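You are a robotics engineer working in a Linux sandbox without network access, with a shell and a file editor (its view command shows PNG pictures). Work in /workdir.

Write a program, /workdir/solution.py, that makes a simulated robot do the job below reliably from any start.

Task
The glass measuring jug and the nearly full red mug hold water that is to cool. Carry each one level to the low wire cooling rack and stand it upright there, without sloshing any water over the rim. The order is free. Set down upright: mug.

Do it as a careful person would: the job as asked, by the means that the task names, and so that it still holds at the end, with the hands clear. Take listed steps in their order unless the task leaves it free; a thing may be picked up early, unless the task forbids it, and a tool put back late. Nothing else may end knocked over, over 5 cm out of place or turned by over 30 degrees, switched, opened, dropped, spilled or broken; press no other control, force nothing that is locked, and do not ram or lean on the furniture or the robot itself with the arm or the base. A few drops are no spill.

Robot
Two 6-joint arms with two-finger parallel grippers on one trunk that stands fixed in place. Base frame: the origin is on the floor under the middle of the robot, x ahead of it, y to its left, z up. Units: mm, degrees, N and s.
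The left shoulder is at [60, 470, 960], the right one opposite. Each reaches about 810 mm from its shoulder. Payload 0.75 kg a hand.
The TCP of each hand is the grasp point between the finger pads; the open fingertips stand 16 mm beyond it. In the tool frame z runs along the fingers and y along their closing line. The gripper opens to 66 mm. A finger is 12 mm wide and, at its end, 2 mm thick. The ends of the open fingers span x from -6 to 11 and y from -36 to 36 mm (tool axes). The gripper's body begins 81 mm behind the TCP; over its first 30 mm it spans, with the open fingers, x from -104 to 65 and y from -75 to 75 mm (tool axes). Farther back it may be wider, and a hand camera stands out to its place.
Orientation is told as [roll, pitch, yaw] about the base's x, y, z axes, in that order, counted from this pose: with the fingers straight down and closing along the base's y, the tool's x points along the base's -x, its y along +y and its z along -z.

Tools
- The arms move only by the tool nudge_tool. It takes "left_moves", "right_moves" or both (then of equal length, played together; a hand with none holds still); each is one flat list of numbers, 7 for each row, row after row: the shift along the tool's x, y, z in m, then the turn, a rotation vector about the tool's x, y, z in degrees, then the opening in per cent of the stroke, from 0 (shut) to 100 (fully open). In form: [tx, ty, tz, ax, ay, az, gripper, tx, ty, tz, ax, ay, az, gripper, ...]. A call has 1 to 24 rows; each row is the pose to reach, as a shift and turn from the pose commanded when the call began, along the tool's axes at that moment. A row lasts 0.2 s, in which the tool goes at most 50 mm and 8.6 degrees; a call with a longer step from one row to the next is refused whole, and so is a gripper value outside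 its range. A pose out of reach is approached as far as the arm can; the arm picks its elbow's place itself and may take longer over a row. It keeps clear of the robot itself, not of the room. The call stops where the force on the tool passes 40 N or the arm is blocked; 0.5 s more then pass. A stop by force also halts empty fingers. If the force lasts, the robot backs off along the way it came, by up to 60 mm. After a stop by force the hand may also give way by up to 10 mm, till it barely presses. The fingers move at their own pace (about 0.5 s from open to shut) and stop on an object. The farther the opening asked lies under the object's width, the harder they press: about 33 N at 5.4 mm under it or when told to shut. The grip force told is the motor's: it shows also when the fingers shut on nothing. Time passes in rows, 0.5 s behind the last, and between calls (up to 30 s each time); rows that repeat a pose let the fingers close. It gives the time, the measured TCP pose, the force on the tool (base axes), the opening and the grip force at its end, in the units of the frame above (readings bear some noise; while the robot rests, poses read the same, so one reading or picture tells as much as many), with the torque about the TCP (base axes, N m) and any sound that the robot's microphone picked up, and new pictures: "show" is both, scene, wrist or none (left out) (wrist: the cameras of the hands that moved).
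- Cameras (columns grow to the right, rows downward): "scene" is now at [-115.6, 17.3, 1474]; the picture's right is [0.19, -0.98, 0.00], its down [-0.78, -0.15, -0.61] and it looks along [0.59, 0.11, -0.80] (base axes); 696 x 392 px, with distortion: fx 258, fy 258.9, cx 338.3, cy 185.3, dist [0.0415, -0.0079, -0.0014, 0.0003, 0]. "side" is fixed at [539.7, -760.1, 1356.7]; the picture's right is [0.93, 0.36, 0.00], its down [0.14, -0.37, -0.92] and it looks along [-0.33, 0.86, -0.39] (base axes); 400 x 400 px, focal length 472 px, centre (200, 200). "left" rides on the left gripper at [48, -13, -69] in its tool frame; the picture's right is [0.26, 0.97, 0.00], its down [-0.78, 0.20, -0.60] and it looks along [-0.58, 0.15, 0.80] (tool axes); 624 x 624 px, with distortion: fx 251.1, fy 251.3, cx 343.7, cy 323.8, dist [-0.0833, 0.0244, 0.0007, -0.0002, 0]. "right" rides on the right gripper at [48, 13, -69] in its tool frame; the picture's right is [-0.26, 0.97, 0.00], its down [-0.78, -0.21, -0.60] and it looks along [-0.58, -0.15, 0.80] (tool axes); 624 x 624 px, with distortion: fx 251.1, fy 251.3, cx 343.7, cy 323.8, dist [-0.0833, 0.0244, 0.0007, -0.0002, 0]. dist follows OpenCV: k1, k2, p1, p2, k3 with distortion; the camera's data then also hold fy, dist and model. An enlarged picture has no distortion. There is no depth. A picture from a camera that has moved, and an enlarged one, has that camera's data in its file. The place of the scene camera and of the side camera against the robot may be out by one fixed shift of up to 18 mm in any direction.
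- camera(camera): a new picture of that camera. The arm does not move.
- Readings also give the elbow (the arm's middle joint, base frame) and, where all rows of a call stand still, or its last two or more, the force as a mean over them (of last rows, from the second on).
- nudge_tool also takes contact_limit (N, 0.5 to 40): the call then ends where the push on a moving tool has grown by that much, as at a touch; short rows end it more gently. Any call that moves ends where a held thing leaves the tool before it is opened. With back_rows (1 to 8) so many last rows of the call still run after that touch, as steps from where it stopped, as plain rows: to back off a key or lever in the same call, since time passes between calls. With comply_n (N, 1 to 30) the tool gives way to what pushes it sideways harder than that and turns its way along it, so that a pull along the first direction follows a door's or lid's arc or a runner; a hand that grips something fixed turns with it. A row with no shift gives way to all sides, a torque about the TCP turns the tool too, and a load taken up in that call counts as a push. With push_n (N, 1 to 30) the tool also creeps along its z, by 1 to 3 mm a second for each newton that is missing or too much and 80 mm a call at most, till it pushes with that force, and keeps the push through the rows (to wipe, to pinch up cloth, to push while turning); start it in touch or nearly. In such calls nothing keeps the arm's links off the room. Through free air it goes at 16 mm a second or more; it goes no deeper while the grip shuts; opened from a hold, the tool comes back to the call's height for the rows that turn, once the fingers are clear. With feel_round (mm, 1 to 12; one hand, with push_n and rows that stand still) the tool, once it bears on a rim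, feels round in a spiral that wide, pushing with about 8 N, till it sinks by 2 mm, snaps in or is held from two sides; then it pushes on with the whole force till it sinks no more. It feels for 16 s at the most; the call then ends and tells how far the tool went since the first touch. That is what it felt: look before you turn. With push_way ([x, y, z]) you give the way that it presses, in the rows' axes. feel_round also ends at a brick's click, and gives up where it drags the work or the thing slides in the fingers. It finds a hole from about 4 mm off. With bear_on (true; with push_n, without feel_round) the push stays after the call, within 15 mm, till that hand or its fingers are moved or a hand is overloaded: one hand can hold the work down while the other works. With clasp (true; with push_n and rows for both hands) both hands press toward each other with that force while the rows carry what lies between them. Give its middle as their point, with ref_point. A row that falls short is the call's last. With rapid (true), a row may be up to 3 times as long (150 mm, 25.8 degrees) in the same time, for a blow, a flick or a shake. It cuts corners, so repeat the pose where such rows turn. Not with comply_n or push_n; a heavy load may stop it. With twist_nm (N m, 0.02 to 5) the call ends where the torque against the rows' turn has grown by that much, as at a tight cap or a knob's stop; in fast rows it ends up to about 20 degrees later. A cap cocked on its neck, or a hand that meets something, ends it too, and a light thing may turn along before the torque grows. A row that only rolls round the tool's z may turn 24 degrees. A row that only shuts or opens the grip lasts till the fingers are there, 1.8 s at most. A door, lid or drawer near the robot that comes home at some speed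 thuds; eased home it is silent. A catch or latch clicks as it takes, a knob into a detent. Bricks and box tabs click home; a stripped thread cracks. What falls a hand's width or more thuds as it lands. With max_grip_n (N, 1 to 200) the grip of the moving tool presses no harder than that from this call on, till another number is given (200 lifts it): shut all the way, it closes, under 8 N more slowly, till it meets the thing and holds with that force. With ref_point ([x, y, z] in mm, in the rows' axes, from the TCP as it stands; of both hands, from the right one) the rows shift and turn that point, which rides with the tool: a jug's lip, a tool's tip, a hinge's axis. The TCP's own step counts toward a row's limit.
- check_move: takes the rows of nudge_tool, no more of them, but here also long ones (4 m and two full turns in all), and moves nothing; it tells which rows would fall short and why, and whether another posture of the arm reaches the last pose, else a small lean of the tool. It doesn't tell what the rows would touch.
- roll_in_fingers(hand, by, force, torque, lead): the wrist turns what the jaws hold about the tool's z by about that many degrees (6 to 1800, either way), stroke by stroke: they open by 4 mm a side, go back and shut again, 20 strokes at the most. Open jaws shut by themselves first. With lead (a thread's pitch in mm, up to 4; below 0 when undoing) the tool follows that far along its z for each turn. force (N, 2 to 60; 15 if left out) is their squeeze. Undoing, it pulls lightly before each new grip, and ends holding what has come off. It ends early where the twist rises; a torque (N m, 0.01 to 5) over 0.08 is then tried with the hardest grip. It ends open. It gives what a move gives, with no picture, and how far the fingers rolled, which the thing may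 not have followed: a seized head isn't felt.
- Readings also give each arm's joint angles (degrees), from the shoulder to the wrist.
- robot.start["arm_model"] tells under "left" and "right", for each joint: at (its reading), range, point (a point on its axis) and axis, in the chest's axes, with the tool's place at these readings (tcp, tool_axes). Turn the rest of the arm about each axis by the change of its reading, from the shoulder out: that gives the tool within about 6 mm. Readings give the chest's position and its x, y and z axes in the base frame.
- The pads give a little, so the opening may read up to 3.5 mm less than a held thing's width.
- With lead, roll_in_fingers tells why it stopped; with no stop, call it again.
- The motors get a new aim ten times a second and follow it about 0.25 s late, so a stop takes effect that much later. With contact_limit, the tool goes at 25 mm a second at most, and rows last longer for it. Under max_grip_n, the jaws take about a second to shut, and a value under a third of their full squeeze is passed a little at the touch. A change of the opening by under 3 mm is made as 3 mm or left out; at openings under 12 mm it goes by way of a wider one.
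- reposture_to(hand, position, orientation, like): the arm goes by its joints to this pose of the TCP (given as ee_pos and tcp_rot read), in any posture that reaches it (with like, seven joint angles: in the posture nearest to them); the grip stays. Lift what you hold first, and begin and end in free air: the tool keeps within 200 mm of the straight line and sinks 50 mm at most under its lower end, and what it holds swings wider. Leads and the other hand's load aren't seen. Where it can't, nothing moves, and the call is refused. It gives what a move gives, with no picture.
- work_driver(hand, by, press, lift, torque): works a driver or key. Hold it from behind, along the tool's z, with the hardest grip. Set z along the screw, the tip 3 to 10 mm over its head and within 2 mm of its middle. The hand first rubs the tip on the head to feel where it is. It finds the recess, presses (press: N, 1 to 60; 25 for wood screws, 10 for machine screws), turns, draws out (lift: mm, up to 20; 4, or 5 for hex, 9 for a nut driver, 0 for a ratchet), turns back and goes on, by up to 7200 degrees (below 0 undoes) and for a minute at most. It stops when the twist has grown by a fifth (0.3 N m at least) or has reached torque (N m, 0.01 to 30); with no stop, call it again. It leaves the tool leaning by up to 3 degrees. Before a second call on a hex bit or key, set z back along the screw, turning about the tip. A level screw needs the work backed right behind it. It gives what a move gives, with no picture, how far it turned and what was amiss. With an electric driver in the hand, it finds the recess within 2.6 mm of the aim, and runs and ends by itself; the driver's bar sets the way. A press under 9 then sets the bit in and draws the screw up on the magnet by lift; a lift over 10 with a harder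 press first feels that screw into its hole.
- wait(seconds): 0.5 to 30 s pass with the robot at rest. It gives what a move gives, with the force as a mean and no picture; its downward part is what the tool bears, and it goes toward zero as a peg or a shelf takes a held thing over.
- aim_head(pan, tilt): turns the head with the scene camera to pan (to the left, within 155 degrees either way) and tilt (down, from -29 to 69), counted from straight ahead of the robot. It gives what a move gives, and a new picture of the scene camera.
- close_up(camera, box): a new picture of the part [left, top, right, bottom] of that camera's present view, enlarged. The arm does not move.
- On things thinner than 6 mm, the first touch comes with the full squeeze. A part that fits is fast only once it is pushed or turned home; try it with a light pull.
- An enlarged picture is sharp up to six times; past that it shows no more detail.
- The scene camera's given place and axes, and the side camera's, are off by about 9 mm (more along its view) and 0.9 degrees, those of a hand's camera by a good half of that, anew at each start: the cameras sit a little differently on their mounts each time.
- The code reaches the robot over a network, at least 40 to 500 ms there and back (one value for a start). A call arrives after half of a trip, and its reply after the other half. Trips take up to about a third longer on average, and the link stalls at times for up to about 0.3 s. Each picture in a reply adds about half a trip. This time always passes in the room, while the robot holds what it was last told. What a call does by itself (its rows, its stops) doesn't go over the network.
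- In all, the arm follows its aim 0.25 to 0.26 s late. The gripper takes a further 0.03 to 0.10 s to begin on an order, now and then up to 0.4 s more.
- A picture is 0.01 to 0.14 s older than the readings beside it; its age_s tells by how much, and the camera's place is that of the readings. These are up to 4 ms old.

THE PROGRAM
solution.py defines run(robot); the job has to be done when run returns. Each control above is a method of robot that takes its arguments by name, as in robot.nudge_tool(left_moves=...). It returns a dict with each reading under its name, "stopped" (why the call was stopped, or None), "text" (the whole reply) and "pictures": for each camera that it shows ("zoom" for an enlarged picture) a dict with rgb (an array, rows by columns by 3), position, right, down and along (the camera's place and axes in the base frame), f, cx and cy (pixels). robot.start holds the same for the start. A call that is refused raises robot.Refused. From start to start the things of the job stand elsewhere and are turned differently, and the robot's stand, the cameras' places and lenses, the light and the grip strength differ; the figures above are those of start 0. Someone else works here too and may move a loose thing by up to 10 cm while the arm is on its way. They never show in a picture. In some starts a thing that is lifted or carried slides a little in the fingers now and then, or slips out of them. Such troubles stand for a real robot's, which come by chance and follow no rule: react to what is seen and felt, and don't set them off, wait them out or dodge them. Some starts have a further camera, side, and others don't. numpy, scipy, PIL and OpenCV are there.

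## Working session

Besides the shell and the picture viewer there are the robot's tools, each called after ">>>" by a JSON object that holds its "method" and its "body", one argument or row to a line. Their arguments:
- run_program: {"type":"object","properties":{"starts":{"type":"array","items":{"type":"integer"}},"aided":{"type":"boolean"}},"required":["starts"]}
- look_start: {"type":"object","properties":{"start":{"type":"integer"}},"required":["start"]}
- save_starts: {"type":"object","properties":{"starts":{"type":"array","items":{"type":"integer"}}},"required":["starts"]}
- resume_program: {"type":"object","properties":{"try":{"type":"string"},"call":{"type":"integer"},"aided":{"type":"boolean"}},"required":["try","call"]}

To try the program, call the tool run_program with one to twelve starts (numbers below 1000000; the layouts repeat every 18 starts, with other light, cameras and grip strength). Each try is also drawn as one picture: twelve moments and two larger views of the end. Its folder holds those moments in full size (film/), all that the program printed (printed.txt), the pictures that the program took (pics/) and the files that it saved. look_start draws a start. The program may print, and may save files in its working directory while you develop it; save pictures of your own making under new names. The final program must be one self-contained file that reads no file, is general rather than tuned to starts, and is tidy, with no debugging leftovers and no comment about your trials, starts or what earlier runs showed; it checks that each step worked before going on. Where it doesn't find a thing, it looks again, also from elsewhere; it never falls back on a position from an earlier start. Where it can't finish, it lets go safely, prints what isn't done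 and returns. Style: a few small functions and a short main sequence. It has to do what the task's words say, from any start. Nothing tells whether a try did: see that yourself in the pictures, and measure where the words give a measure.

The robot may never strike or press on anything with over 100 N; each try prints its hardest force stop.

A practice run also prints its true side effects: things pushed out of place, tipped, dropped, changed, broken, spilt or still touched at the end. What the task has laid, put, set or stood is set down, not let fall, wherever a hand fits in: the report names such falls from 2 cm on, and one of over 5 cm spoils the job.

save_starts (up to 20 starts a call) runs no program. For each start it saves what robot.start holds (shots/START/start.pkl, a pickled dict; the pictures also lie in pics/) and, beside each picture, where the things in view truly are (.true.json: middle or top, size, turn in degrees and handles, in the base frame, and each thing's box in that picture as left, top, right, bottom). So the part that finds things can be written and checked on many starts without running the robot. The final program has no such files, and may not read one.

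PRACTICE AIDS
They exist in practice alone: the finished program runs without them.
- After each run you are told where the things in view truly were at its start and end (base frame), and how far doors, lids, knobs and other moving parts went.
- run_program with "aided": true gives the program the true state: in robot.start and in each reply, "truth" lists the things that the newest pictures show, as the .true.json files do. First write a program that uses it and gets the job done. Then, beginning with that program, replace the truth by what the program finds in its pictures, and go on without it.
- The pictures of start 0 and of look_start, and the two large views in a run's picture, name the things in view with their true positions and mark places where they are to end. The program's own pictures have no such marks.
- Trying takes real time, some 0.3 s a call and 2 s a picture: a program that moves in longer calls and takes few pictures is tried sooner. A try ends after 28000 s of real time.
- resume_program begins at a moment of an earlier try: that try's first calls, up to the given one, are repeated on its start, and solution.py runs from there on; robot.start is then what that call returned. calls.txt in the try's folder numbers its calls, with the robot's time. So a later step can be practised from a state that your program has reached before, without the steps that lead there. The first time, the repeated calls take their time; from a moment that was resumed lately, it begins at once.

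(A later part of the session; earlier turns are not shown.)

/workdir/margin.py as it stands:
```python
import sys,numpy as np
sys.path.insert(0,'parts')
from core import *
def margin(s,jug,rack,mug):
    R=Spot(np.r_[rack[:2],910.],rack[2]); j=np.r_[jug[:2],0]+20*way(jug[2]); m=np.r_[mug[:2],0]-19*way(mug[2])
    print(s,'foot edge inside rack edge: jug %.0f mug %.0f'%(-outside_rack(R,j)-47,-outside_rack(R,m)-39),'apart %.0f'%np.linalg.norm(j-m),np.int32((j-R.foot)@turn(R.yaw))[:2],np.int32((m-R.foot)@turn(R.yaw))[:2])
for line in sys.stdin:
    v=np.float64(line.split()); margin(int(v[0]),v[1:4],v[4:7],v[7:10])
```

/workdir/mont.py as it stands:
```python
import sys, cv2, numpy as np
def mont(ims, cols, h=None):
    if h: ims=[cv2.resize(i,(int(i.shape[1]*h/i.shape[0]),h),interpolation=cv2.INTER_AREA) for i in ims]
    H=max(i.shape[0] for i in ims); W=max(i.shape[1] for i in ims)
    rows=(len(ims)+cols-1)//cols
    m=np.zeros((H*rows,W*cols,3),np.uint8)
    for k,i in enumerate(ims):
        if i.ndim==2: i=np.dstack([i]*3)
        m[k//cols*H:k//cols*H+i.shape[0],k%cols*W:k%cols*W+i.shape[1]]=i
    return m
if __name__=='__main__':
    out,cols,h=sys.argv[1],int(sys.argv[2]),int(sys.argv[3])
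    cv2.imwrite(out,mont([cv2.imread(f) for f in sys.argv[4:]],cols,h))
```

View /workdir/runs/073_start505/film.png

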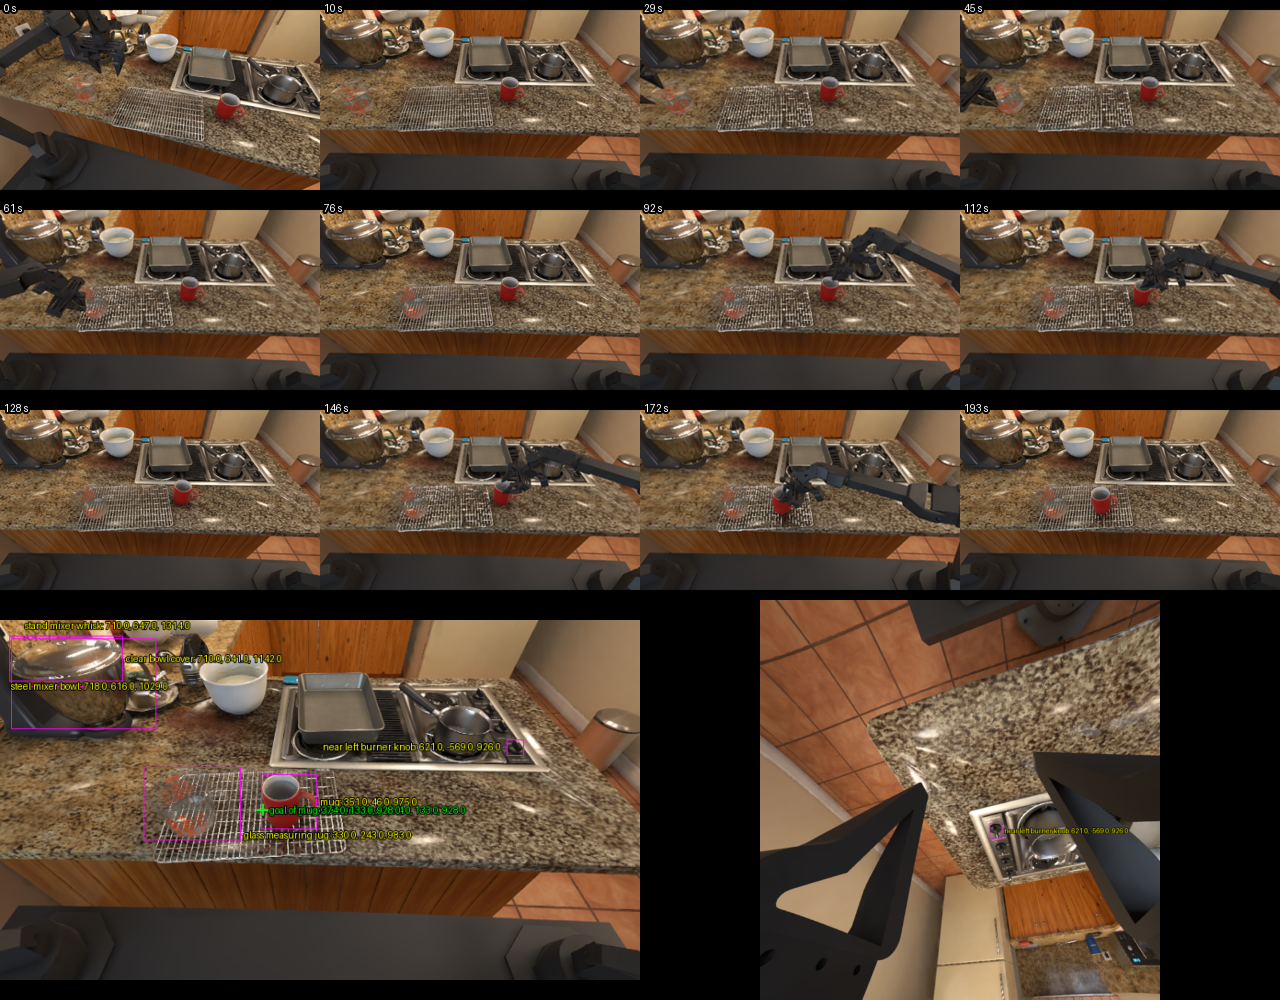

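>>> {"method": "run_program", "body": {
  "starts": [516,517,518,519,520,521,2763,61507,184420,339871,727164,913355]
}}

```text
start 516: the program ran to its end; ended at 188 s after 95 calls; force stops 0; side effects: none; picture: runs/074_start516/film.png
truly, at the start (base frame, mm): glass measuring jug middle [398.0, 459.0, 965.0], turned -13.0 degrees; cooling rack top [397.0, -25.0, 928.0], turned 85.0 degrees; mug middle [363.0, -299.0, 957.0], turned 9.0 degrees; cooling rack middle [397.0, -25.0, 919.0], turned 85.0 degrees
truly, at the end (base frame, mm): glass measuring jug middle [378.0, 100.0, 983.0], turned -100.0 degrees; cooling rack top [397.0, -25.0, 928.0], turned 85.0 degrees; mug middle [361.0, -108.0, 975.0], turned 9.0 degrees; clear bowl cover middle [710.0, 541.0, 1142.0], turned -90.0 degrees; near left burner knob middle [621.0, -669.0, 926.0], turned to 0.0 degrees (shut 0.0, open 200.0); stand mixer speed dial middle [655.0, 762.0, 1080.0], turned to 0.0 degrees (shut 0.0, open 180.0); stand mixer whisk middle [710.0, 547.0, 1314.0], turned to 0.0 degrees (shut 0.0, open 360.0); milk pan middle [710.0, -465.0, 973.0], turned 45.0 degrees; steel mixer bowl middle [718.0, 516.0, 1029.0], turned -71.0 degrees
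truly, parts that move: stand mixer speed dial turns from 0 (shut) to 180 (open) degrees: 0 at the start, 0 to 0 on the way, 0 at the end; stand mixer whisk turns from 0 (shut) to 360 (open) degrees: 0 at the start, 0 to 0 on the way, 0 at the end; near left burner knob turns from 0 (shut) to 200 (open) degrees: 0 at the start, 0 to 0 on the way, 0 at the end

start 517: the program ran to its end; ended at 149 s after 94 calls; force stops 0; side effects: none; picture: runs/074_start517/film.png
truly, at the start (base frame, mm): glass measuring jug middle [425.0, 399.0, 965.0], turned 107.0 degrees; cooling rack top [383.0, 66.0, 928.0], turned 97.0 degrees; mug middle [310.0, -273.0, 957.0], turned -56.0 degrees; cooling rack middle [383.0, 66.0, 919.0], turned 97.0 degrees
truly, at the end (base frame, mm): glass measuring jug middle [335.0, 170.0, 983.0], turned 82.0 degrees; cooling rack top [383.0, 66.0, 928.0], turned 96.0 degrees; mug middle [378.0, -43.0, 975.0], turned -64.0 degrees; clear bowl cover middle [710.0, 591.0, 1142.0], turned -90.0 degrees; near left burner knob middle [621.0, -619.0, 926.0], turned to 0.0 degrees (shut 0.0, open 200.0); stand mixer whisk middle [710.0, 597.0, 1314.0], turned to 0.0 degrees (shut 0.0, open 360.0); steel mixer bowl middle [718.0, 566.0, 1029.0], turned -71.0 degrees; milk pan middle [710.0, -415.0, 973.0], turned 45.0 degrees
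truly, parts that move: stand mixer whisk turns from 0 (shut) to 360 (open) degrees: 0 at the start, 0 to 0 on the way, 0 at the end; near left burner knob turns from 0 (shut) to 200 (open) degrees: 0 at the start, 0 to 0 on the way, 0 at the end; stand mixer speed dial turns from 0 (shut) to 180 (open) degrees: 0 at the start, 0 to 0 on the way, 0 at the end

start 518: the program ran to its end; ended at 191 s after 100 calls; force stops 0; side effects: none; picture: runs/074_start518/film.png
truly, at the start (base frame, mm): glass measuring jug middle [437.0, 417.0, 965.0], turned 34.0 degrees; cooling rack top [450.0, 50.0, 928.0], turned -90.0 degrees; mug middle [388.0, -315.0, 957.0], turned -174.0 degrees; cooling rack middle [450.0, 50.0, 919.0], turned -90.0 degrees
truly, at the end (base frame, mm): glass measuring jug middle [395.0, 174.0, 983.0], turned 34.0 degrees; cooling rack top [450.0, 50.0, 928.0], turned -90.0 degrees; mug middle [405.0, -44.0, 975.0], turned -151.0 degrees
truly, parts that move: stand mixer whisk turns from 0 (shut) to 360 (open) degrees: 0 at the start, 0 to 0 on the way, 0 at the end; stand mixer speed dial turns from 0 (shut) to 180 (open) degrees: 0 at the start, 0 to 0 on the way, 0 at the end; near left burner knob turns from 0 (shut) to 200 (open) degrees: 0 at the start, 0 to 0 on the way, 0 at the end

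start 519: the program ran to its end; ended at 225 s after 126 calls; force stops 0; side effects: none; picture: runs/074_start519/film.png
truly, at the start (base frame, mm): glass measuring jug middle [457.0, 381.0, 965.0], turned -123.0 degrees; cooling rack top [450.0, 50.0, 928.0], turned -90.0 degrees; mug middle [417.0, -279.0, 957.0], turned -69.0 degrees; cooling rack middle [450.0, 50.0, 919.0], turned -90.0 degrees
truly, at the end (base frame, mm): glass measuring jug middle [422.0, 171.0, 983.0], turned -125.0 degrees; cooling rack top [450.0, 50.0, 928.0], turned -90.0 degrees; mug middle [428.0, -76.0, 975.0], turned -72.0 degrees
truly, parts that move: stand mixer whisk turns from 0 (shut) to 360 (open) degrees: 0 at the start, 0 to 0 on the way, 0 at the end; near left burner knob turns from 0 (shut) to 200 (open) degrees: 0 at the start, 0 to 0 on the way, 0 at the end
transfer: the jug slid 19 mm in the fingers

start 520: the program ran to its end; ended at 155 s after 88 calls; force stops 0; side effects: none; picture: runs/074_start520/film.png
truly, at the start (base frame, mm): glass measuring jug middle [350.0, 535.0, 965.0], turned -78.0 degrees; cooling rack top [400.0, 140.0, 928.0], turned 73.0 degrees; mug middle [308.0, -159.0, 957.0], turned 175.0 degrees; cooling rack middle [400.0, 140.0, 919.0], turned 73.0 degrees; near left burner knob middle [621.0, -569.0, 926.0], turned to 0.0 degrees (shut 0.0, open 200.0); milk pan middle [710.0, -365.0, 973.0], turned 45.0 degrees
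truly, at the end (base frame, mm): glass measuring jug middle [420.0, 259.0, 983.0], turned -85.0 degrees; cooling rack top [400.0, 140.0, 928.0], turned 73.0 degrees; mug middle [347.0, 38.0, 975.0], turned -167.0 degrees; near left burner knob middle [621.0, -569.0, 926.0], turned to 0.0 degrees (shut 0.0, open 200.0); clear bowl cover middle [710.0, 641.0, 1142.0], turned -90.0 degrees; stand mixer whisk middle [710.0, 647.0, 1314.0], turned to 0.0 degrees (shut 0.0, open 360.0); steel mixer bowl middle [718.0, 616.0, 1029.0], turned -71.0 degrees
truly, parts that move: near left burner knob turns from 0 (shut) to 200 (open) degrees: 0 at the start, 0 to 0 on the way, 0 at the end; stand mixer whisk turns from 0 (shut) to 360 (open) degrees: 0 at the start, 0 to 0 on the way, 0 at the end; stand mixer speed dial turns from 0 (shut) to 180 (open) degrees: 0 at the start, 0 to 0 on the way, 0 at the end

start 521: the program ran to its end; ended at 209 s after 138 calls; force stops 0; side effects: none; picture: runs/074_start521/film.png
truly, at the start (base frame, mm): glass measuring jug middle [550.0, 345.0, 965.0], turned -111.0 degrees; cooling rack top [468.0, -15.0, 928.0], turned -92.0 degrees; mug middle [455.0, -329.0, 957.0], turned 27.0 degrees; cooling rack middle [468.0, -15.0, 919.0], turned -92.0 degrees
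truly, at the end (base frame, mm): glass measuring jug middle [447.0, 104.0, 983.0], turned -101.0 degrees; cooling rack top [468.0, -15.0, 928.0], turned -92.0 degrees; mug middle [445.0, -103.0, 975.0], turned 75.0 degrees
truly, parts that move: stand mixer whisk turns from 0 (shut) to 360 (open) degrees: 0 at the start, 0 to 0 on the way, 0 at the end; stand mixer speed dial turns from 0 (shut) to 180 (open) degrees: 0 at the start, 0 to 0 on the way, 0 at the end; stand mixer head turns from 0 (shut) to 58 (open) degrees: 58 at the start, 58 to 58 on the way, 58 at the end
transfer: the jug is not where it was seen

start 2763: the program ran to its end; ended at 297 s after 175 calls; force stops 0; side effects: something was spilt; picture: runs/074_start2763/film.png
truly, at the start (base frame, mm): glass measuring jug middle [432.0, 469.0, 965.0], turned 163.0 degrees; cooling rack top [445.0, 116.0, 928.0], turned 97.0 degrees; mug middle [521.0, -227.0, 957.0], turned -16.0 degrees; cooling rack middle [445.0, 116.0, 919.0], turned 97.0 degrees
truly, at the end (base frame, mm): glass measuring jug middle [406.0, 206.0, 983.0], turned 93.0 degrees; cooling rack top [445.0, 116.0, 928.0], turned 97.0 degrees; mug middle [444.0, 20.0, 975.0], turned -3.0 degrees
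truly, parts that move: near left burner knob turns from 0 (shut) to 200 (open) degrees: 0 at the start, 0 to 0 on the way, 0 at the end; stand mixer whisk turns from 0 (shut) to 360 (open) degrees: 0 at the start, 0 to 0 on the way, 0 at the end
transfer: stopped in row 7 (right hand): the held thing left the tool; the commanded pose is now the measured one
transfer: the mug is not where it was seen

start 61507: the program ran to its end; ended at 140 s after 91 calls; force stops 0; side effects: none; picture: runs/074_start61507/film.png
truly, at the start (base frame, mm): glass measuring jug middle [365.0, 503.0, 965.0], turned 108.0 degrees; cooling rack top [374.0, 133.0, 928.0], turned -85.0 degrees; mug middle [440.0, -171.0, 957.0], turned -123.0 degrees; cooling rack middle [374.0, 133.0, 919.0], turned -85.0 degrees; near left burner knob middle [621.0, -569.0, 926.0], turned to 0.0 degrees (shut 0.0, open 200.0); milk pan middle [710.0, -365.0, 973.0], turned 45.0 degrees
truly, at the end (base frame, mm): glass measuring jug middle [330.0, 209.0, 983.0], turned 68.0 degrees; cooling rack top [374.0, 133.0, 928.0], turned -85.0 degrees; mug middle [349.0, 4.0, 975.0], turned -111.0 degrees; near left burner knob middle [621.0, -569.0, 926.0], turned to 0.0 degrees (shut 0.0, open 200.0); clear bowl cover middle [710.0, 641.0, 1142.0], turned -90.0 degrees; stand mixer whisk middle [710.0, 647.0, 1314.0], turned to 0.0 degrees (shut 0.0, open 360.0); steel mixer bowl middle [718.0, 616.0, 1029.0], turned -71.0 degrees
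truly, parts that move: near left burner knob turns from 0 (shut) to 200 (open) degrees: 0 at the start, 0 to 0 on the way, 0 at the end; stand mixer whisk turns from 0 (shut) to 360 (open) degrees: 0 at the start, 0 to 0 on the way, 0 at the end; stand mixer speed dial turns from 0 (shut) to 180 (open) degrees: 0 at the start, 0 to 0 on the way, 0 at the end

start 184420: the program ran to its end; ended at 132 s after 98 calls; force stops 0; side effects: none; picture: runs/074_start184420/film.png
truly, at the start (base frame, mm): glass measuring jug middle [446.0, 437.0, 965.0], turned 74.0 degrees; cooling rack top [400.0, 50.0, 928.0], turned -90.0 degrees; mug middle [490.0, -307.0, 957.0], turned -84.0 degrees; cooling rack middle [400.0, 50.0, 919.0], turned -90.0 degrees
truly, at the end (base frame, mm): glass measuring jug middle [362.0, 166.0, 983.0], turned 63.0 degrees; cooling rack top [400.0, 50.0, 928.0], turned -90.0 degrees; mug middle [377.0, -49.0, 975.0], turned -85.0 degrees; clear bowl cover middle [710.0, 591.0, 1142.0], turned -90.0 degrees; near left burner knob middle [621.0, -619.0, 926.0], turned to 0.0 degrees (shut 0.0, open 200.0); stand mixer whisk middle [710.0, 597.0, 1314.0], turned to 0.0 degrees (shut 0.0, open 360.0); steel mixer bowl middle [718.0, 566.0, 1029.0], turned -71.0 degrees
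truly, parts that move: stand mixer whisk turns from 0 (shut) to 360 (open) degrees: 0 at the start, 0 to 0 on the way, 0 at the end; near left burner knob turns from 0 (shut) to 200 (open) degrees: 0 at the start, 0 to 0 on the way, 0 at the end; stand mixer speed dial turns from 0 (shut) to 180 (open) degrees: 0 at the start, 0 to 0 on the way, 0 at the end; stand mixer head turns from 0 (shut) to 58 (open) degrees: 58 at the start, 58 to 58 on the way, 58 at the end; near right burner knob turns from 0 (shut) to 200 (open) degrees: 0 at the start, 0 to 0 on the way, 0 at the end

start 339871: the program ran to its end; ended at 150 s after 89 calls; force stops 0; side effects: none; picture: runs/074_start339871/film.png
truly, at the start (base frame, mm): glass measuring jug middle [425.0, 399.0, 965.0], turned 107.0 degrees; cooling rack top [383.0, 66.0, 928.0], turned 96.0 degrees; mug middle [310.0, -273.0, 957.0], turned -56.0 degrees; cooling rack middle [383.0, 66.0, 919.0], turned 96.0 degrees
truly, at the end (base frame, mm): glass measuring jug middle [315.0, 142.0, 983.0], turned 54.0 degrees; cooling rack top [383.0, 66.0, 928.0], turned 96.0 degrees; mug middle [360.0, -76.0, 975.0], turned -57.0 degrees; clear bowl cover middle [710.0, 591.0, 1142.0], turned -90.0 degrees; near left burner knob middle [621.0, -619.0, 926.0], turned to 0.0 degrees (shut 0.0, open 200.0); stand mixer whisk middle [710.0, 597.0, 1314.0], turned to 0.0 degrees (shut 0.0, open 360.0); steel mixer bowl middle [719.0, 566.0, 1029.0], turned -71.0 degrees; milk pan middle [710.0, -415.0, 973.0], turned 45.0 degrees
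truly, parts that move: near left burner knob turns from 0 (shut) to 200 (open) degrees: 0 at the start, 0 to 0 on the way, 0 at the end; stand mixer whisk turns from 0 (shut) to 360 (open) degrees: 0 at the start, 0 to 0 on the way, 0 at the end; stand mixer speed dial turns from 0 (shut) to 180 (open) degrees: 0 at the start, 0 to 0 on the way, 0 at the end

start 727164: the program ran to its end; ended at 161 s after 97 calls; force stops 0; side effects: none; picture: runs/074_start727164/film.png
truly, at the start (base frame, mm): glass measuring jug middle [439.0, 465.0, 965.0], turned 78.0 degrees; cooling rack top [429.0, 82.0, 928.0], turned -94.0 degrees; mug middle [408.0, -295.0, 957.0], turned 147.0 degrees; cooling rack middle [429.0, 82.0, 919.0], turned -94.0 degrees
truly, at the end (base frame, mm): glass measuring jug middle [417.0, 199.0, 983.0], turned 70.0 degrees; cooling rack top [429.0, 82.0, 928.0], turned -94.0 degrees; mug middle [394.0, 3.0, 975.0], turned -175.0 degrees
truly, parts that move: near left burner knob turns from 0 (shut) to 200 (open) degrees: 0 at the start, 0 to 0 on the way, 0 at the end; stand mixer whisk turns from 0 (shut) to 360 (open) degrees: 0 at the start, 0 to 0 on the way, 0 at the end; stand mixer speed dial turns from 0 (shut) to 180 (open) degrees: 0 at the start, 0 to 0 on the way, 0 at the end; near right burner knob turns from 0 (shut) to 200 (open) degrees: 0 at the start, 0 to 0 on the way, 0 at the end

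start 913355: the program ran to its end; ended at 163 s after 94 calls; force stops 0; side effects: none; picture: runs/074_start913355/film.png
truly, at the start (base frame, mm): glass measuring jug middle [550.0, 345.0, 965.0], turned -111.0 degrees; cooling rack top [468.0, -15.0, 928.0], turned -92.0 degrees; mug middle [455.0, -329.0, 957.0], turned 27.0 degrees; cooling rack middle [468.0, -15.0, 919.0], turned -92.0 degrees
truly, at the end (base frame, mm): glass measuring jug middle [444.0, 107.0, 983.0], turned -108.0 degrees; cooling rack top [468.0, -15.0, 928.0], turned -92.0 degrees; mug middle [441.0, -97.0, 975.0], turned 75.0 degrees
truly, parts that move: stand mixer whisk turns from 0 (shut) to 360 (open) degrees: 0 at the start, 0 to 0 on the way, 0 at the end; stand mixer speed dial turns from 0 (shut) to 180 (open) degrees: 0 at the start, 0 to 0 on the way, 0 at the end; stand mixer head turns from 0 (shut) to 58 (open) degrees: 58 at the start, 58 to 58 on the way, 58 at the end
```

```bash
cd /workdir && printf '%s\n' "516 378 100 -100 397 -25 85 361 -108 9" "517 335 170 82 383 66 96 378 -43 -64" "518 395 174 34 450 50 -90 405 -44 -151" "519 422 171 -125 450 50 -90 428 -76 -72" "520 420 259 -85 400 140 73 347 38 -167" "521 447 104 -101 468 -15 -92 445 -103 75" "2763 406 206 93 445 116 97 444 20 -3" "61507 330 209 68 374 133 -85 349 4 -111" "184420 362 166 63 400 50 -90 377 -49 -85" "339871 315 142 54 383 66 96 360 -76 -57" "727164 417 199 70 429 82 -94 394 3 -175" "913355 444 107 -108 468 -15 -92 441 -97 75" | python3 margin.py; cat runs/074_start2763/printed.txt; echo; ls runs/074_start2763/pics | grep right.png | tr '\n' ' '; python3 mont.py my/b.png 6 300 $(ls runs/074_start2763/pics/*_right.png | sed -n 6,35p); ls runs/074_start521/pics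 | grep left.png | tr '\n' ' '; python3 mont.py my/c.png 4 380 $(ls runs/074_start521/pics/*_left.png | sed -n 7,14p)
```

```text
516 foot edge inside rack edge: jug 50 mug 44 apart 194 [102  31] [-90  47]
517 foot edge inside rack edge: jug 25 mug 68 apart 218 [127  32] [-90  22]
518 foot edge inside rack edge: jug 18 mug 63 apart 220 [-135  -38] [ 84 -28]
519 foot edge inside rack edge: jug 44 mug 53 apart 213 [-104  -39] [107 -27]
520 foot edge inside rack edge: jug 52 mug 57 apart 205 [101   8] [-103    4]
521 foot edge inside rack edge: jug 55 mug 54 apart 206 [-98 -28] [107 -24]
2763 foot edge inside rack edge: jug 39 mug 60 apart 206 [114  26] [-91  31]
61507 foot edge inside rack edge: jug 55 mug 52 apart 207 [-97 -28] [109 -27]
184420 foot edge inside rack edge: jug 19 mug 66 apart 214 [-133  -28] [ 80 -24]
339871 foot edge inside rack edge: jug 37 mug 39 apart 219 [97 46] [-121   46]
727164 foot edge inside rack edge: jug 18 mug 80 apart 213 [-135  -14] [ 78 -10]
913355 foot edge inside rack edge: jug 49 mug 60 apart 203 [-101  -33] [101 -28]
transfer: stopped in row 7 (right hand): the held thing left the tool; the commanded pose is now the measured one
transfer: the mug is not where it was seen

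000_right.png 066_right.png 070_right.png 073_right.png 075_right.png 076_right.png 079_right.png 081_right.png 085_right.png 090_right.png 094_right.png 104_right.png 108_right.png 110_right.png 112_right.png 113_right.png 116_right.png 118_right.png 123_right.png 128_right.png 132_right.png 146_right.png 156_right.png 159_right.png 162_right.png 164_right.png 165_right.png 167_right.png 169_right.png 174_right.png 179_right.png 195_right.png 000_left.png 009_left.png 011_left.png 014_left.png 017_left.png 018_left.png 021_left.png 023_left.png 029_left.png 034_left.png 037_left.png 051_left.png 060_left.png 062_left.png 065_left.png 067_left.png 068_left.png 071_left.png 074_left.png 080_left.png 084_left.png 088_left.png 106_left.png 
```

View /workdir/runs/074_start2763/film.png

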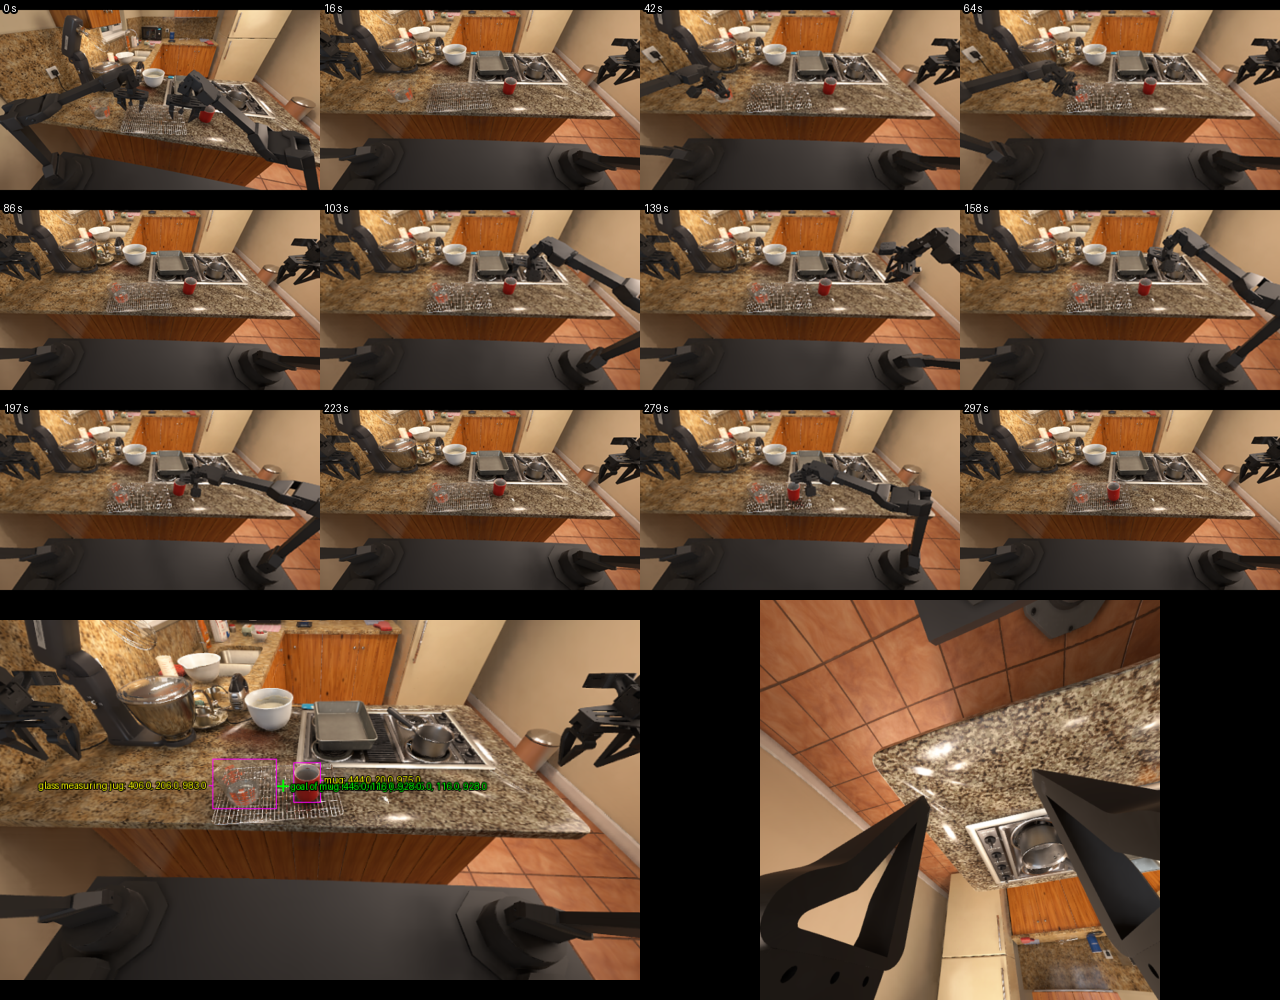

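View /workdir/my/a.png

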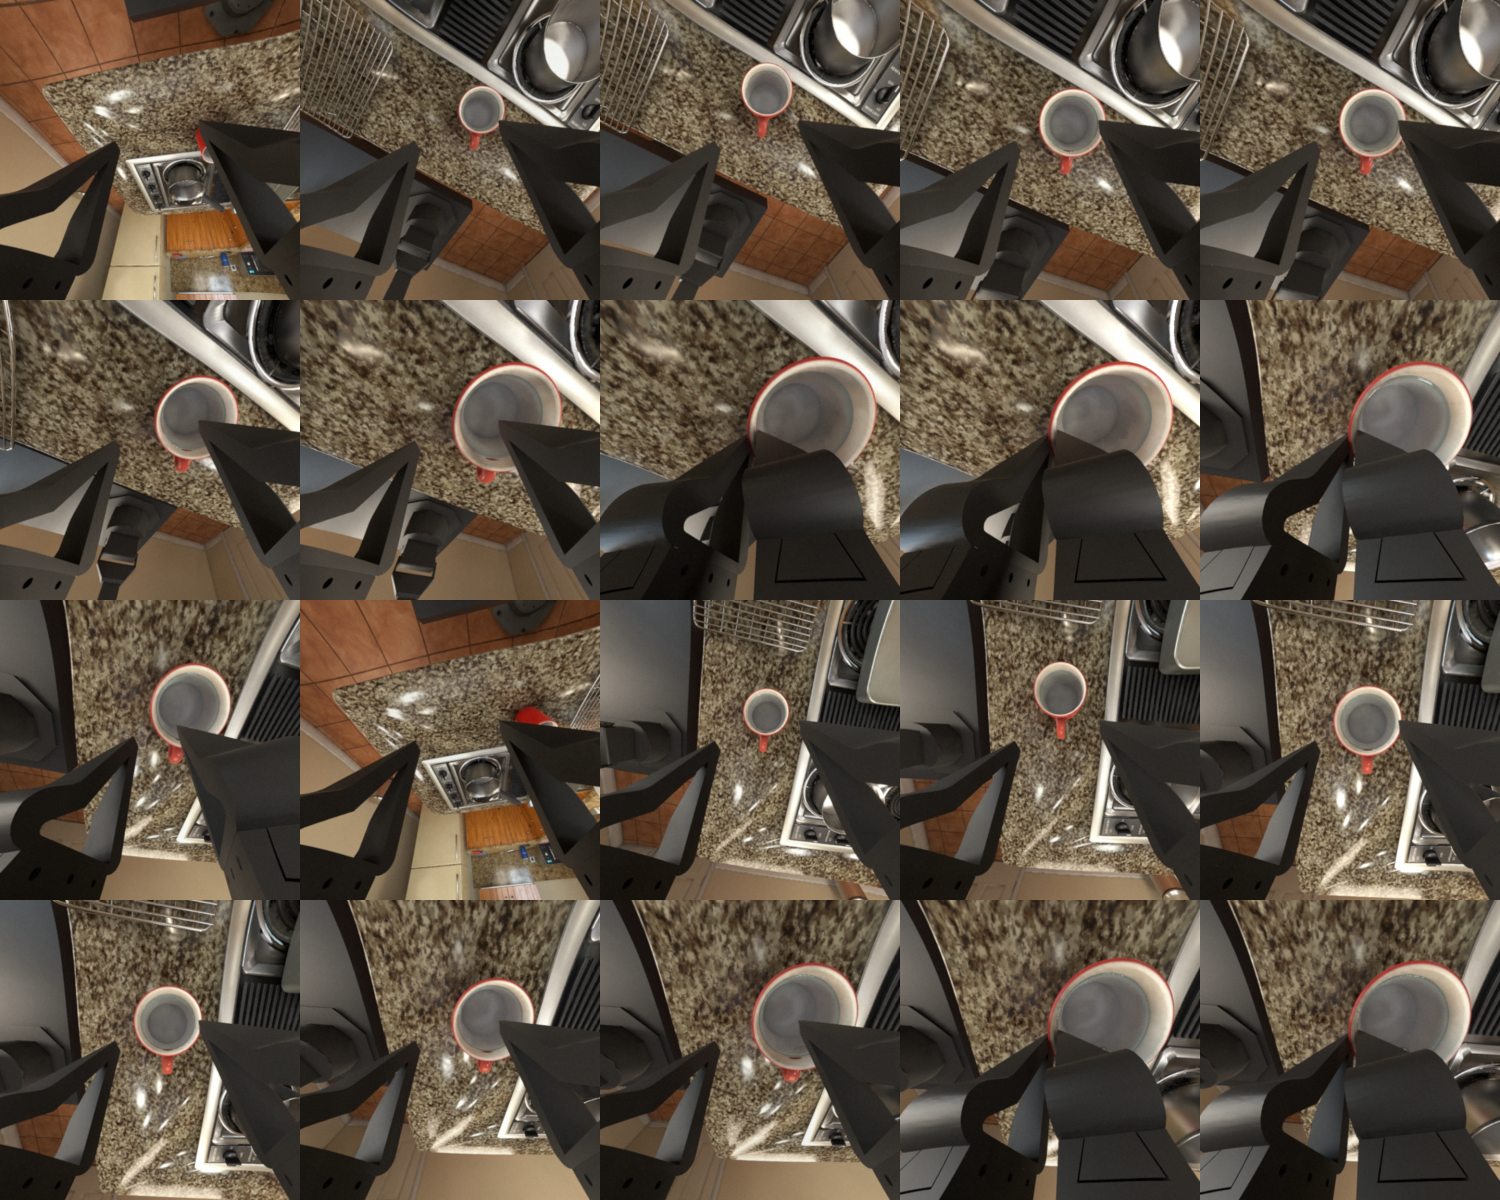

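View /workdir/my/b.png

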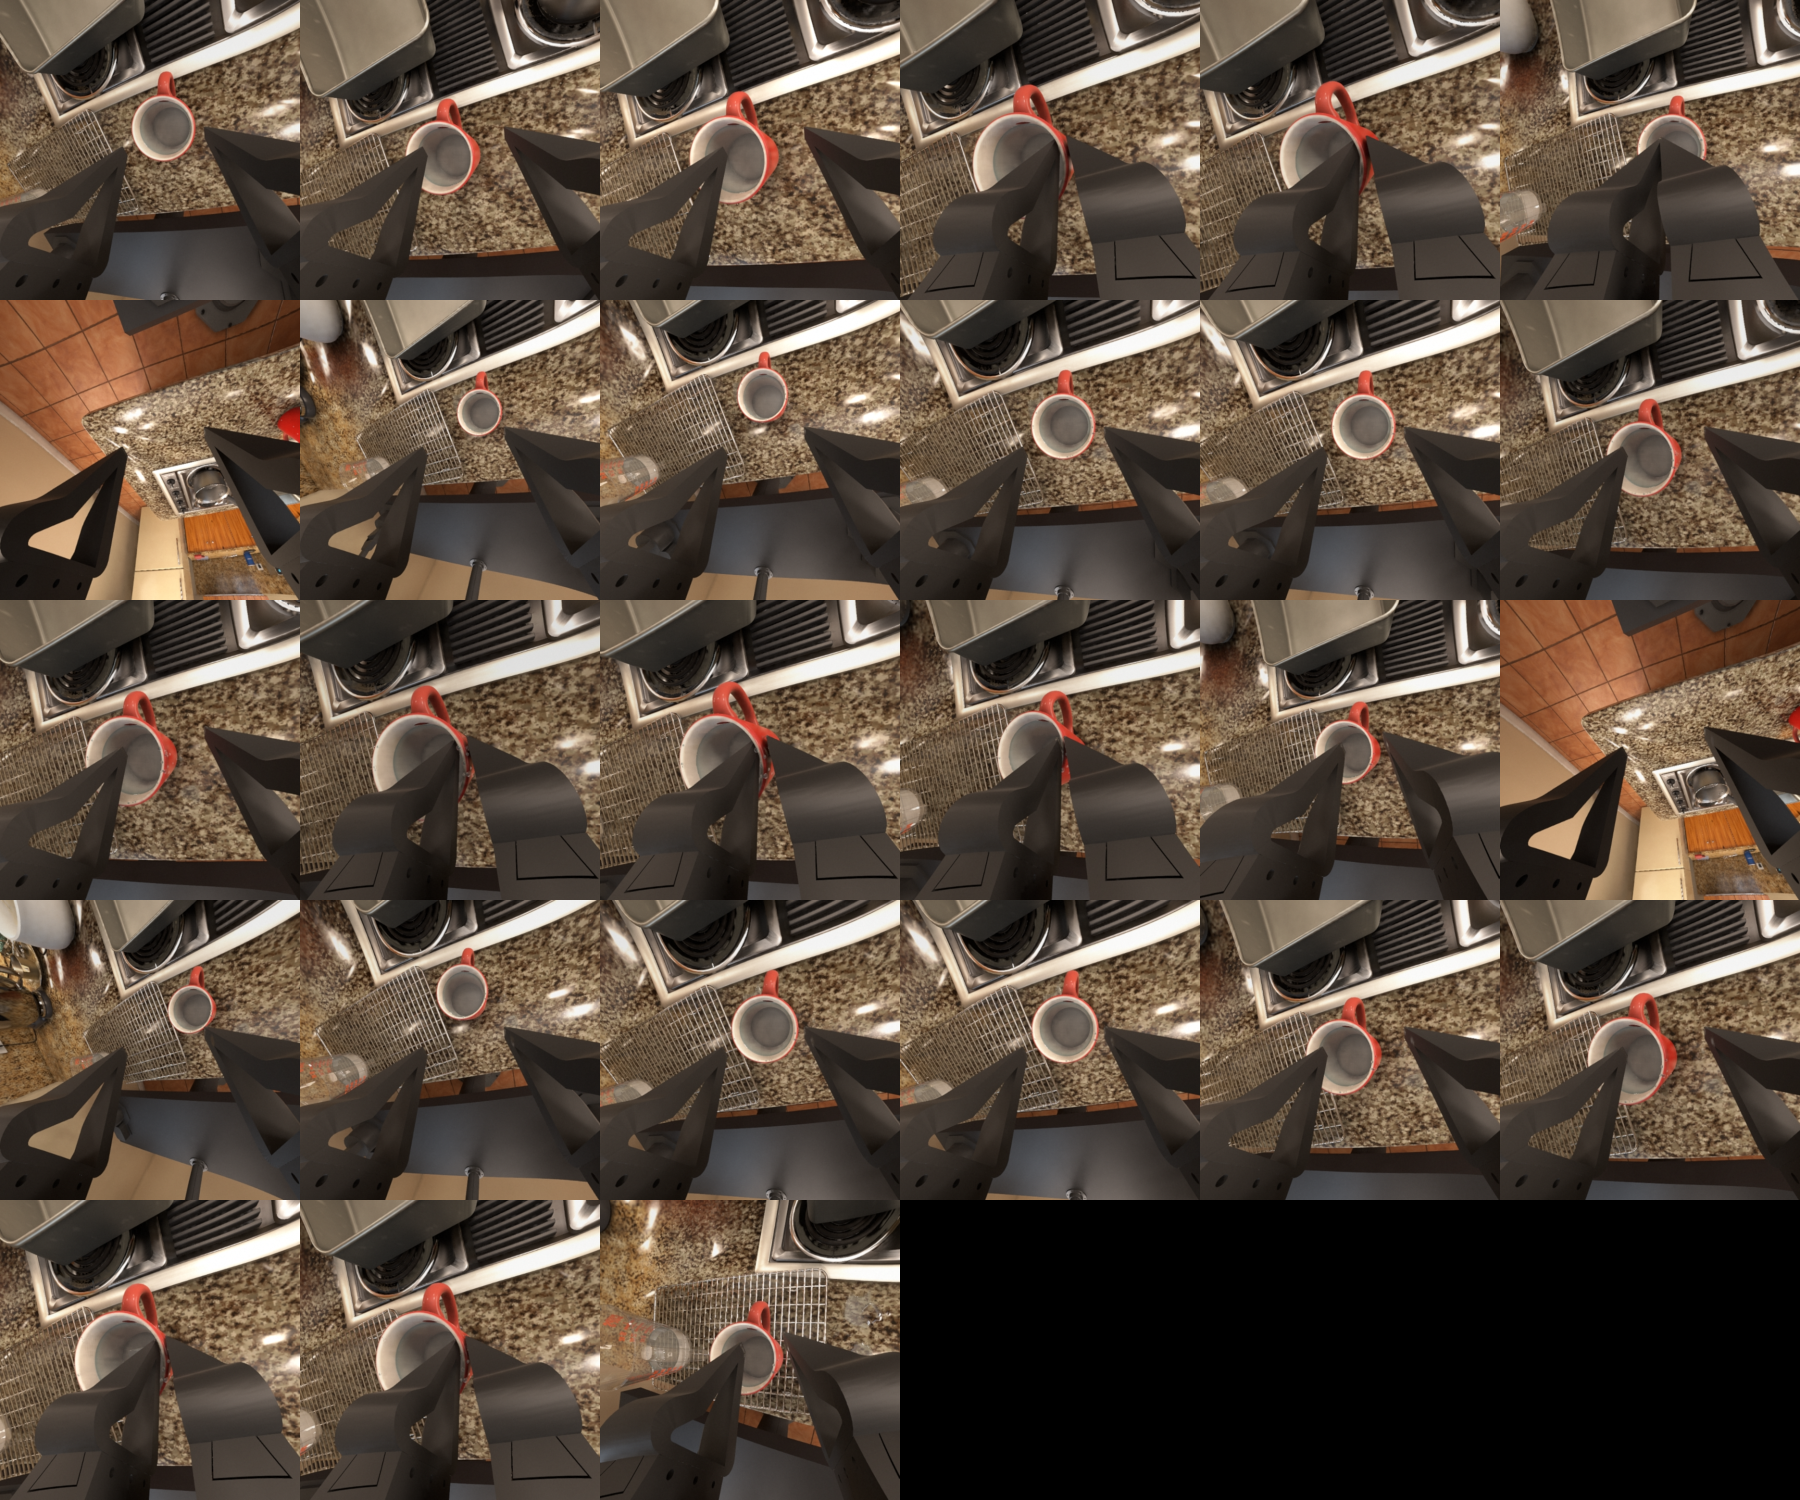

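View /workdir/my/c.png

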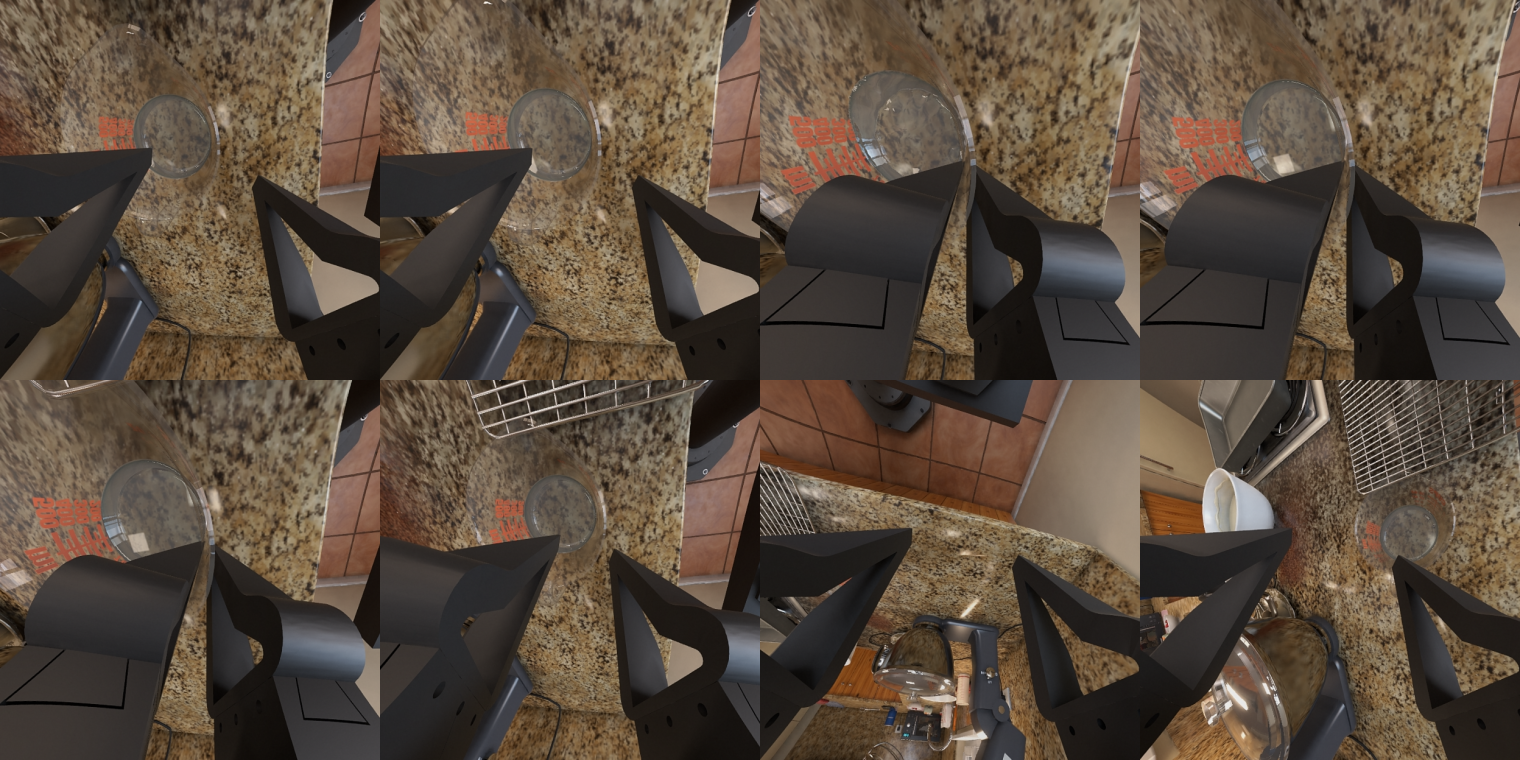

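```bash
cd /workdir && cat parts/core.py parts/devlog.py > solution.py && cmp parts/core.py final_v4.py && echo ready
```

```text
ready
```

>>> {"method": "run_program", "body": {
  "starts": [2763],
  "aided": true
}}

```text
start 2763: the program ran to its end; ended at 226 s after 134 calls; force stops 0; side effects: none; picture: runs/075_start2763/film.png
truly, at the start (base frame, mm): glass measuring jug middle [432.0, 469.0, 965.0], turned 163.0 degrees; cooling rack top [445.0, 116.0, 928.0], turned 97.0 degrees; mug middle [521.0, -227.0, 957.0], turned -16.0 degrees; cooling rack middle [445.0, 116.0, 919.0], turned 97.0 degrees
truly, at the end (base frame, mm): glass measuring jug middle [403.0, 206.0, 983.0], turned 95.0 degrees; cooling rack top [445.0, 116.0, 928.0], turned 97.0 degrees; mug middle [446.0, 19.0, 975.0], turned -4.0 degrees
truly, parts that move: near left burner knob turns from 0 (shut) to 200 (open) degrees: 0 at the start, 0 to 0 on the way, 0 at the end; stand mixer whisk turns from 0 (shut) to 360 (open) degrees: 0 at the start, 0 to 0 on the way, 0 at the end; near right burner knob turns from 0 (shut) to 200 (open) degrees: 0 at the start, 0 to 0 on the way, 0 at the end
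transfer: the mug slid 8 mm in the fingers
```

```bash
cd /workdir && cp final_v4.py solution.py && d=$(ls -d runs/*_start2763 | tail -1) && echo $d && grep -nE " r (transfer|carry|attempt>(set|let)|let_go)|check_hold mug|choose_grip" $d/notes.txt | cut -c1-250
```

```text
runs/075_start2763
8:    choose_grip -1 lean 8 yaw 138 goal [399.3 222.2 928. ] stretch 346 407
13:    choose_grip -1 lean 8 yaw 143 goal [399.3 222.2 928. ] stretch 375 407
57:    choose_grip -1 lean 36 yaw 171 goal [425.9  13.9 928. ] stretch 439 526
62:    choose_grip -1 lean 36 yaw 179 goal [425.9  13.9 928. ] stretch 425 526
73:#69 118s r transfer>pinch>fingers [ 502.9 -264.6  996.8] j [   8   98   47 -133] |F| 5 Fz 5 gap 7.2  [ 520. -227.  958.] -14.0 tilt 2
75:#71 120s r carry>settle>move [ 502.5 -264.6 1001.9] j [   8   96   49 -134] |F| 13 Fz -13 gap 7.0  [ 521. -231.  961.] -15.0 tilt 5
76:#72 121s r carry>settle>move [ 503.8 -264.9 1003.9] j [   8   96   49 -135] |F| 13 Fz -9 gap 6.9  [ 523. -232.  963.] -15.0 tilt 6
77:#73 122s r carry>settle>move [ 503.3 -265.4 1006.9] j [   8   96   49 -134] |F| 18 Fz -8 gap 6.9  [ 523. -232.  966.] -16.0 tilt 6
80:#76 125s r attempt>set_down>move [ 501.9 -266.5 1004. ] j [   8   97   48 -133] |F| 7 Fz -6 gap 6.9  [ 522. -233.  963.] -16.0 tilt 6
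81:#77 126s r attempt>set_down>move [ 502.7 -265.4 1003.7] j [   8   97   48 -133] |F| 7 Fz -5 gap 6.9  [ 523. -232.  963.] -16.0 tilt 6
82:#78 127s r attempt>set_down>move [ 502.8 -265.3 1003.6] j [   8   97   48 -133] |F| 4 Fz -2 gap 6.9  [ 523. -232.  963.] -16.0 tilt 6
83:#79 128s r attempt>set_down>move [ 503.  -265.3 1003.1] j [   8   97   47 -133] |F| 13 Fz -4 gap 6.9  [ 523. -232.  962.] -16.0 tilt 6
84:#80 130s r attempt>set_down>move [ 503.6 -265.4 1004.1] j [   8   97   47 -133] |F| 14 Fz -9 gap 6.9  [ 524. -232.  963.] -16.0 tilt 6
85:#81 133s r attempt>let_go>fingers [ 503.2 -265.4 1003.8] j [   8   97   48 -133] |F| 5 Fz 3 gap 33.4  [ 524. -234.  957.] -23.0 tilt 0
86:#82 135s r let_go>settle>move [ 506.2 -264.8 1059.7] j [   6   89   56 -137] |F| 10 Fz -10 gap 33.4  [ 524. -234.  957.] -23.0 tilt 0
95:    choose_grip -1 lean 36 yaw 178 goal [425.9  13.9 928. ] stretch 442 536
100:    choose_grip -1 lean 36 yaw 178 goal [425.9  13.9 928. ] stretch 443 536
111:#106 183s r transfer>pinch>fingers [ 507.4 -269.3  995.5] j [   8   97   46 -134] |F| 6 Fz 6 gap 7.0  [ 523. -234.  958.] -20.0 tilt 1
113:#108 185s r carry>settle>move [ 507.4 -269.9 1000.7] j [   8   96   48 -135] |F| 14 Fz -14 gap 6.6  [ 525. -238.  962.] -22.0 tilt 3
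114:#109 186s r carry>settle>move [ 508.1 -270.9 1002.8] j [   8   96   48 -135] |F| 14 Fz -14 gap 6.6  [ 526. -239.  964.] -22.0 tilt 3
115:#110 188s r carry>settle>move [ 507.2 -270.8 1007.4] j [   8   96   48 -135] |F| 21 Fz -5 gap 6.6  [ 525. -238.  969.] -22.0 tilt 3
118:    check_hold mug sunk 4.6
119:#113 191s r carry>carry_leg>move [ 487.4 -196.1 1020.3] j [  10   91   50 -135] |F| 11 Fz -5 gap 6.6  [ 501. -160.  983.] -14.0 tilt 4
122:    check_hold mug sunk 4.0
123:#116 194s r carry>carry_leg>move [ 441.7  -18.6 1027. ] j [  27   63   60 -142] |F| 27 Fz -12 gap 6.6  [444.  22. 989.] 3.0 tilt 4
125:#118 196s r attempt>set_down>move [ 441.   -18.5 1021.3] j [  28   63   60 -142] |F| 15 Fz -7 gap 6.6  [443.  22. 983.] 3.0 tilt 4
126:#119 198s r attempt>set_down>move [ 441.4  -17.9 1018.2] j [  28   64   59 -141] |F| 19 Fz 0 gap 6.6  [443.  23. 981.] 3.0 tilt 4
127:#120 199s r attempt>set_down>move [ 442.1  -18.  1015.8] j [  28   65   58 -140] |F| 25 Fz 3 gap 6.4  [444.  23. 979.] 3.0 tilt 4
128:#121 200s r attempt>set_down>move [ 442.   -18.7 1015.4] j [  27   65   57 -140] |F| 23 Fz 4 gap 6.2  [444.  23. 979.] 3.0 tilt 4
129:#122 202s r attempt>set_down>move [ 442.4  -19.2 1015.2] j [  27   65   57 -140] |F| 7 Fz 5 gap 6.2  [444.  22. 978.] 2.0 tilt 4
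130:#123 203s r attempt>set_down>move [ 442.2  -18.8 1015.2] j [  27   65   57 -140] |F| 24 Fz -6 gap 6.2  [444.  23. 978.] 2.0 tilt 3
131:#124 204s r attempt>set_down>move [ 442.2  -18.5 1015.2] j [  28   65   58 -140] |F| 24 Fz -9 gap 6.2  [444.  23. 978.] 2.0 tilt 3
132:#125 207s r attempt>let_go>fingers [ 442.6  -19.6 1014.9] j [  27   65   58 -140] |F| 4 Fz 2 gap 33.3  [446.  19. 975.] -4.0 tilt 0
133:#126 209s r let_go>settle>move [ 441.9  -16.  1055.4] j [  28   57   65 -143] |F| 18 Fz -9 gap 33.3  [446.  19. 975.] -4.0 tilt 0
```

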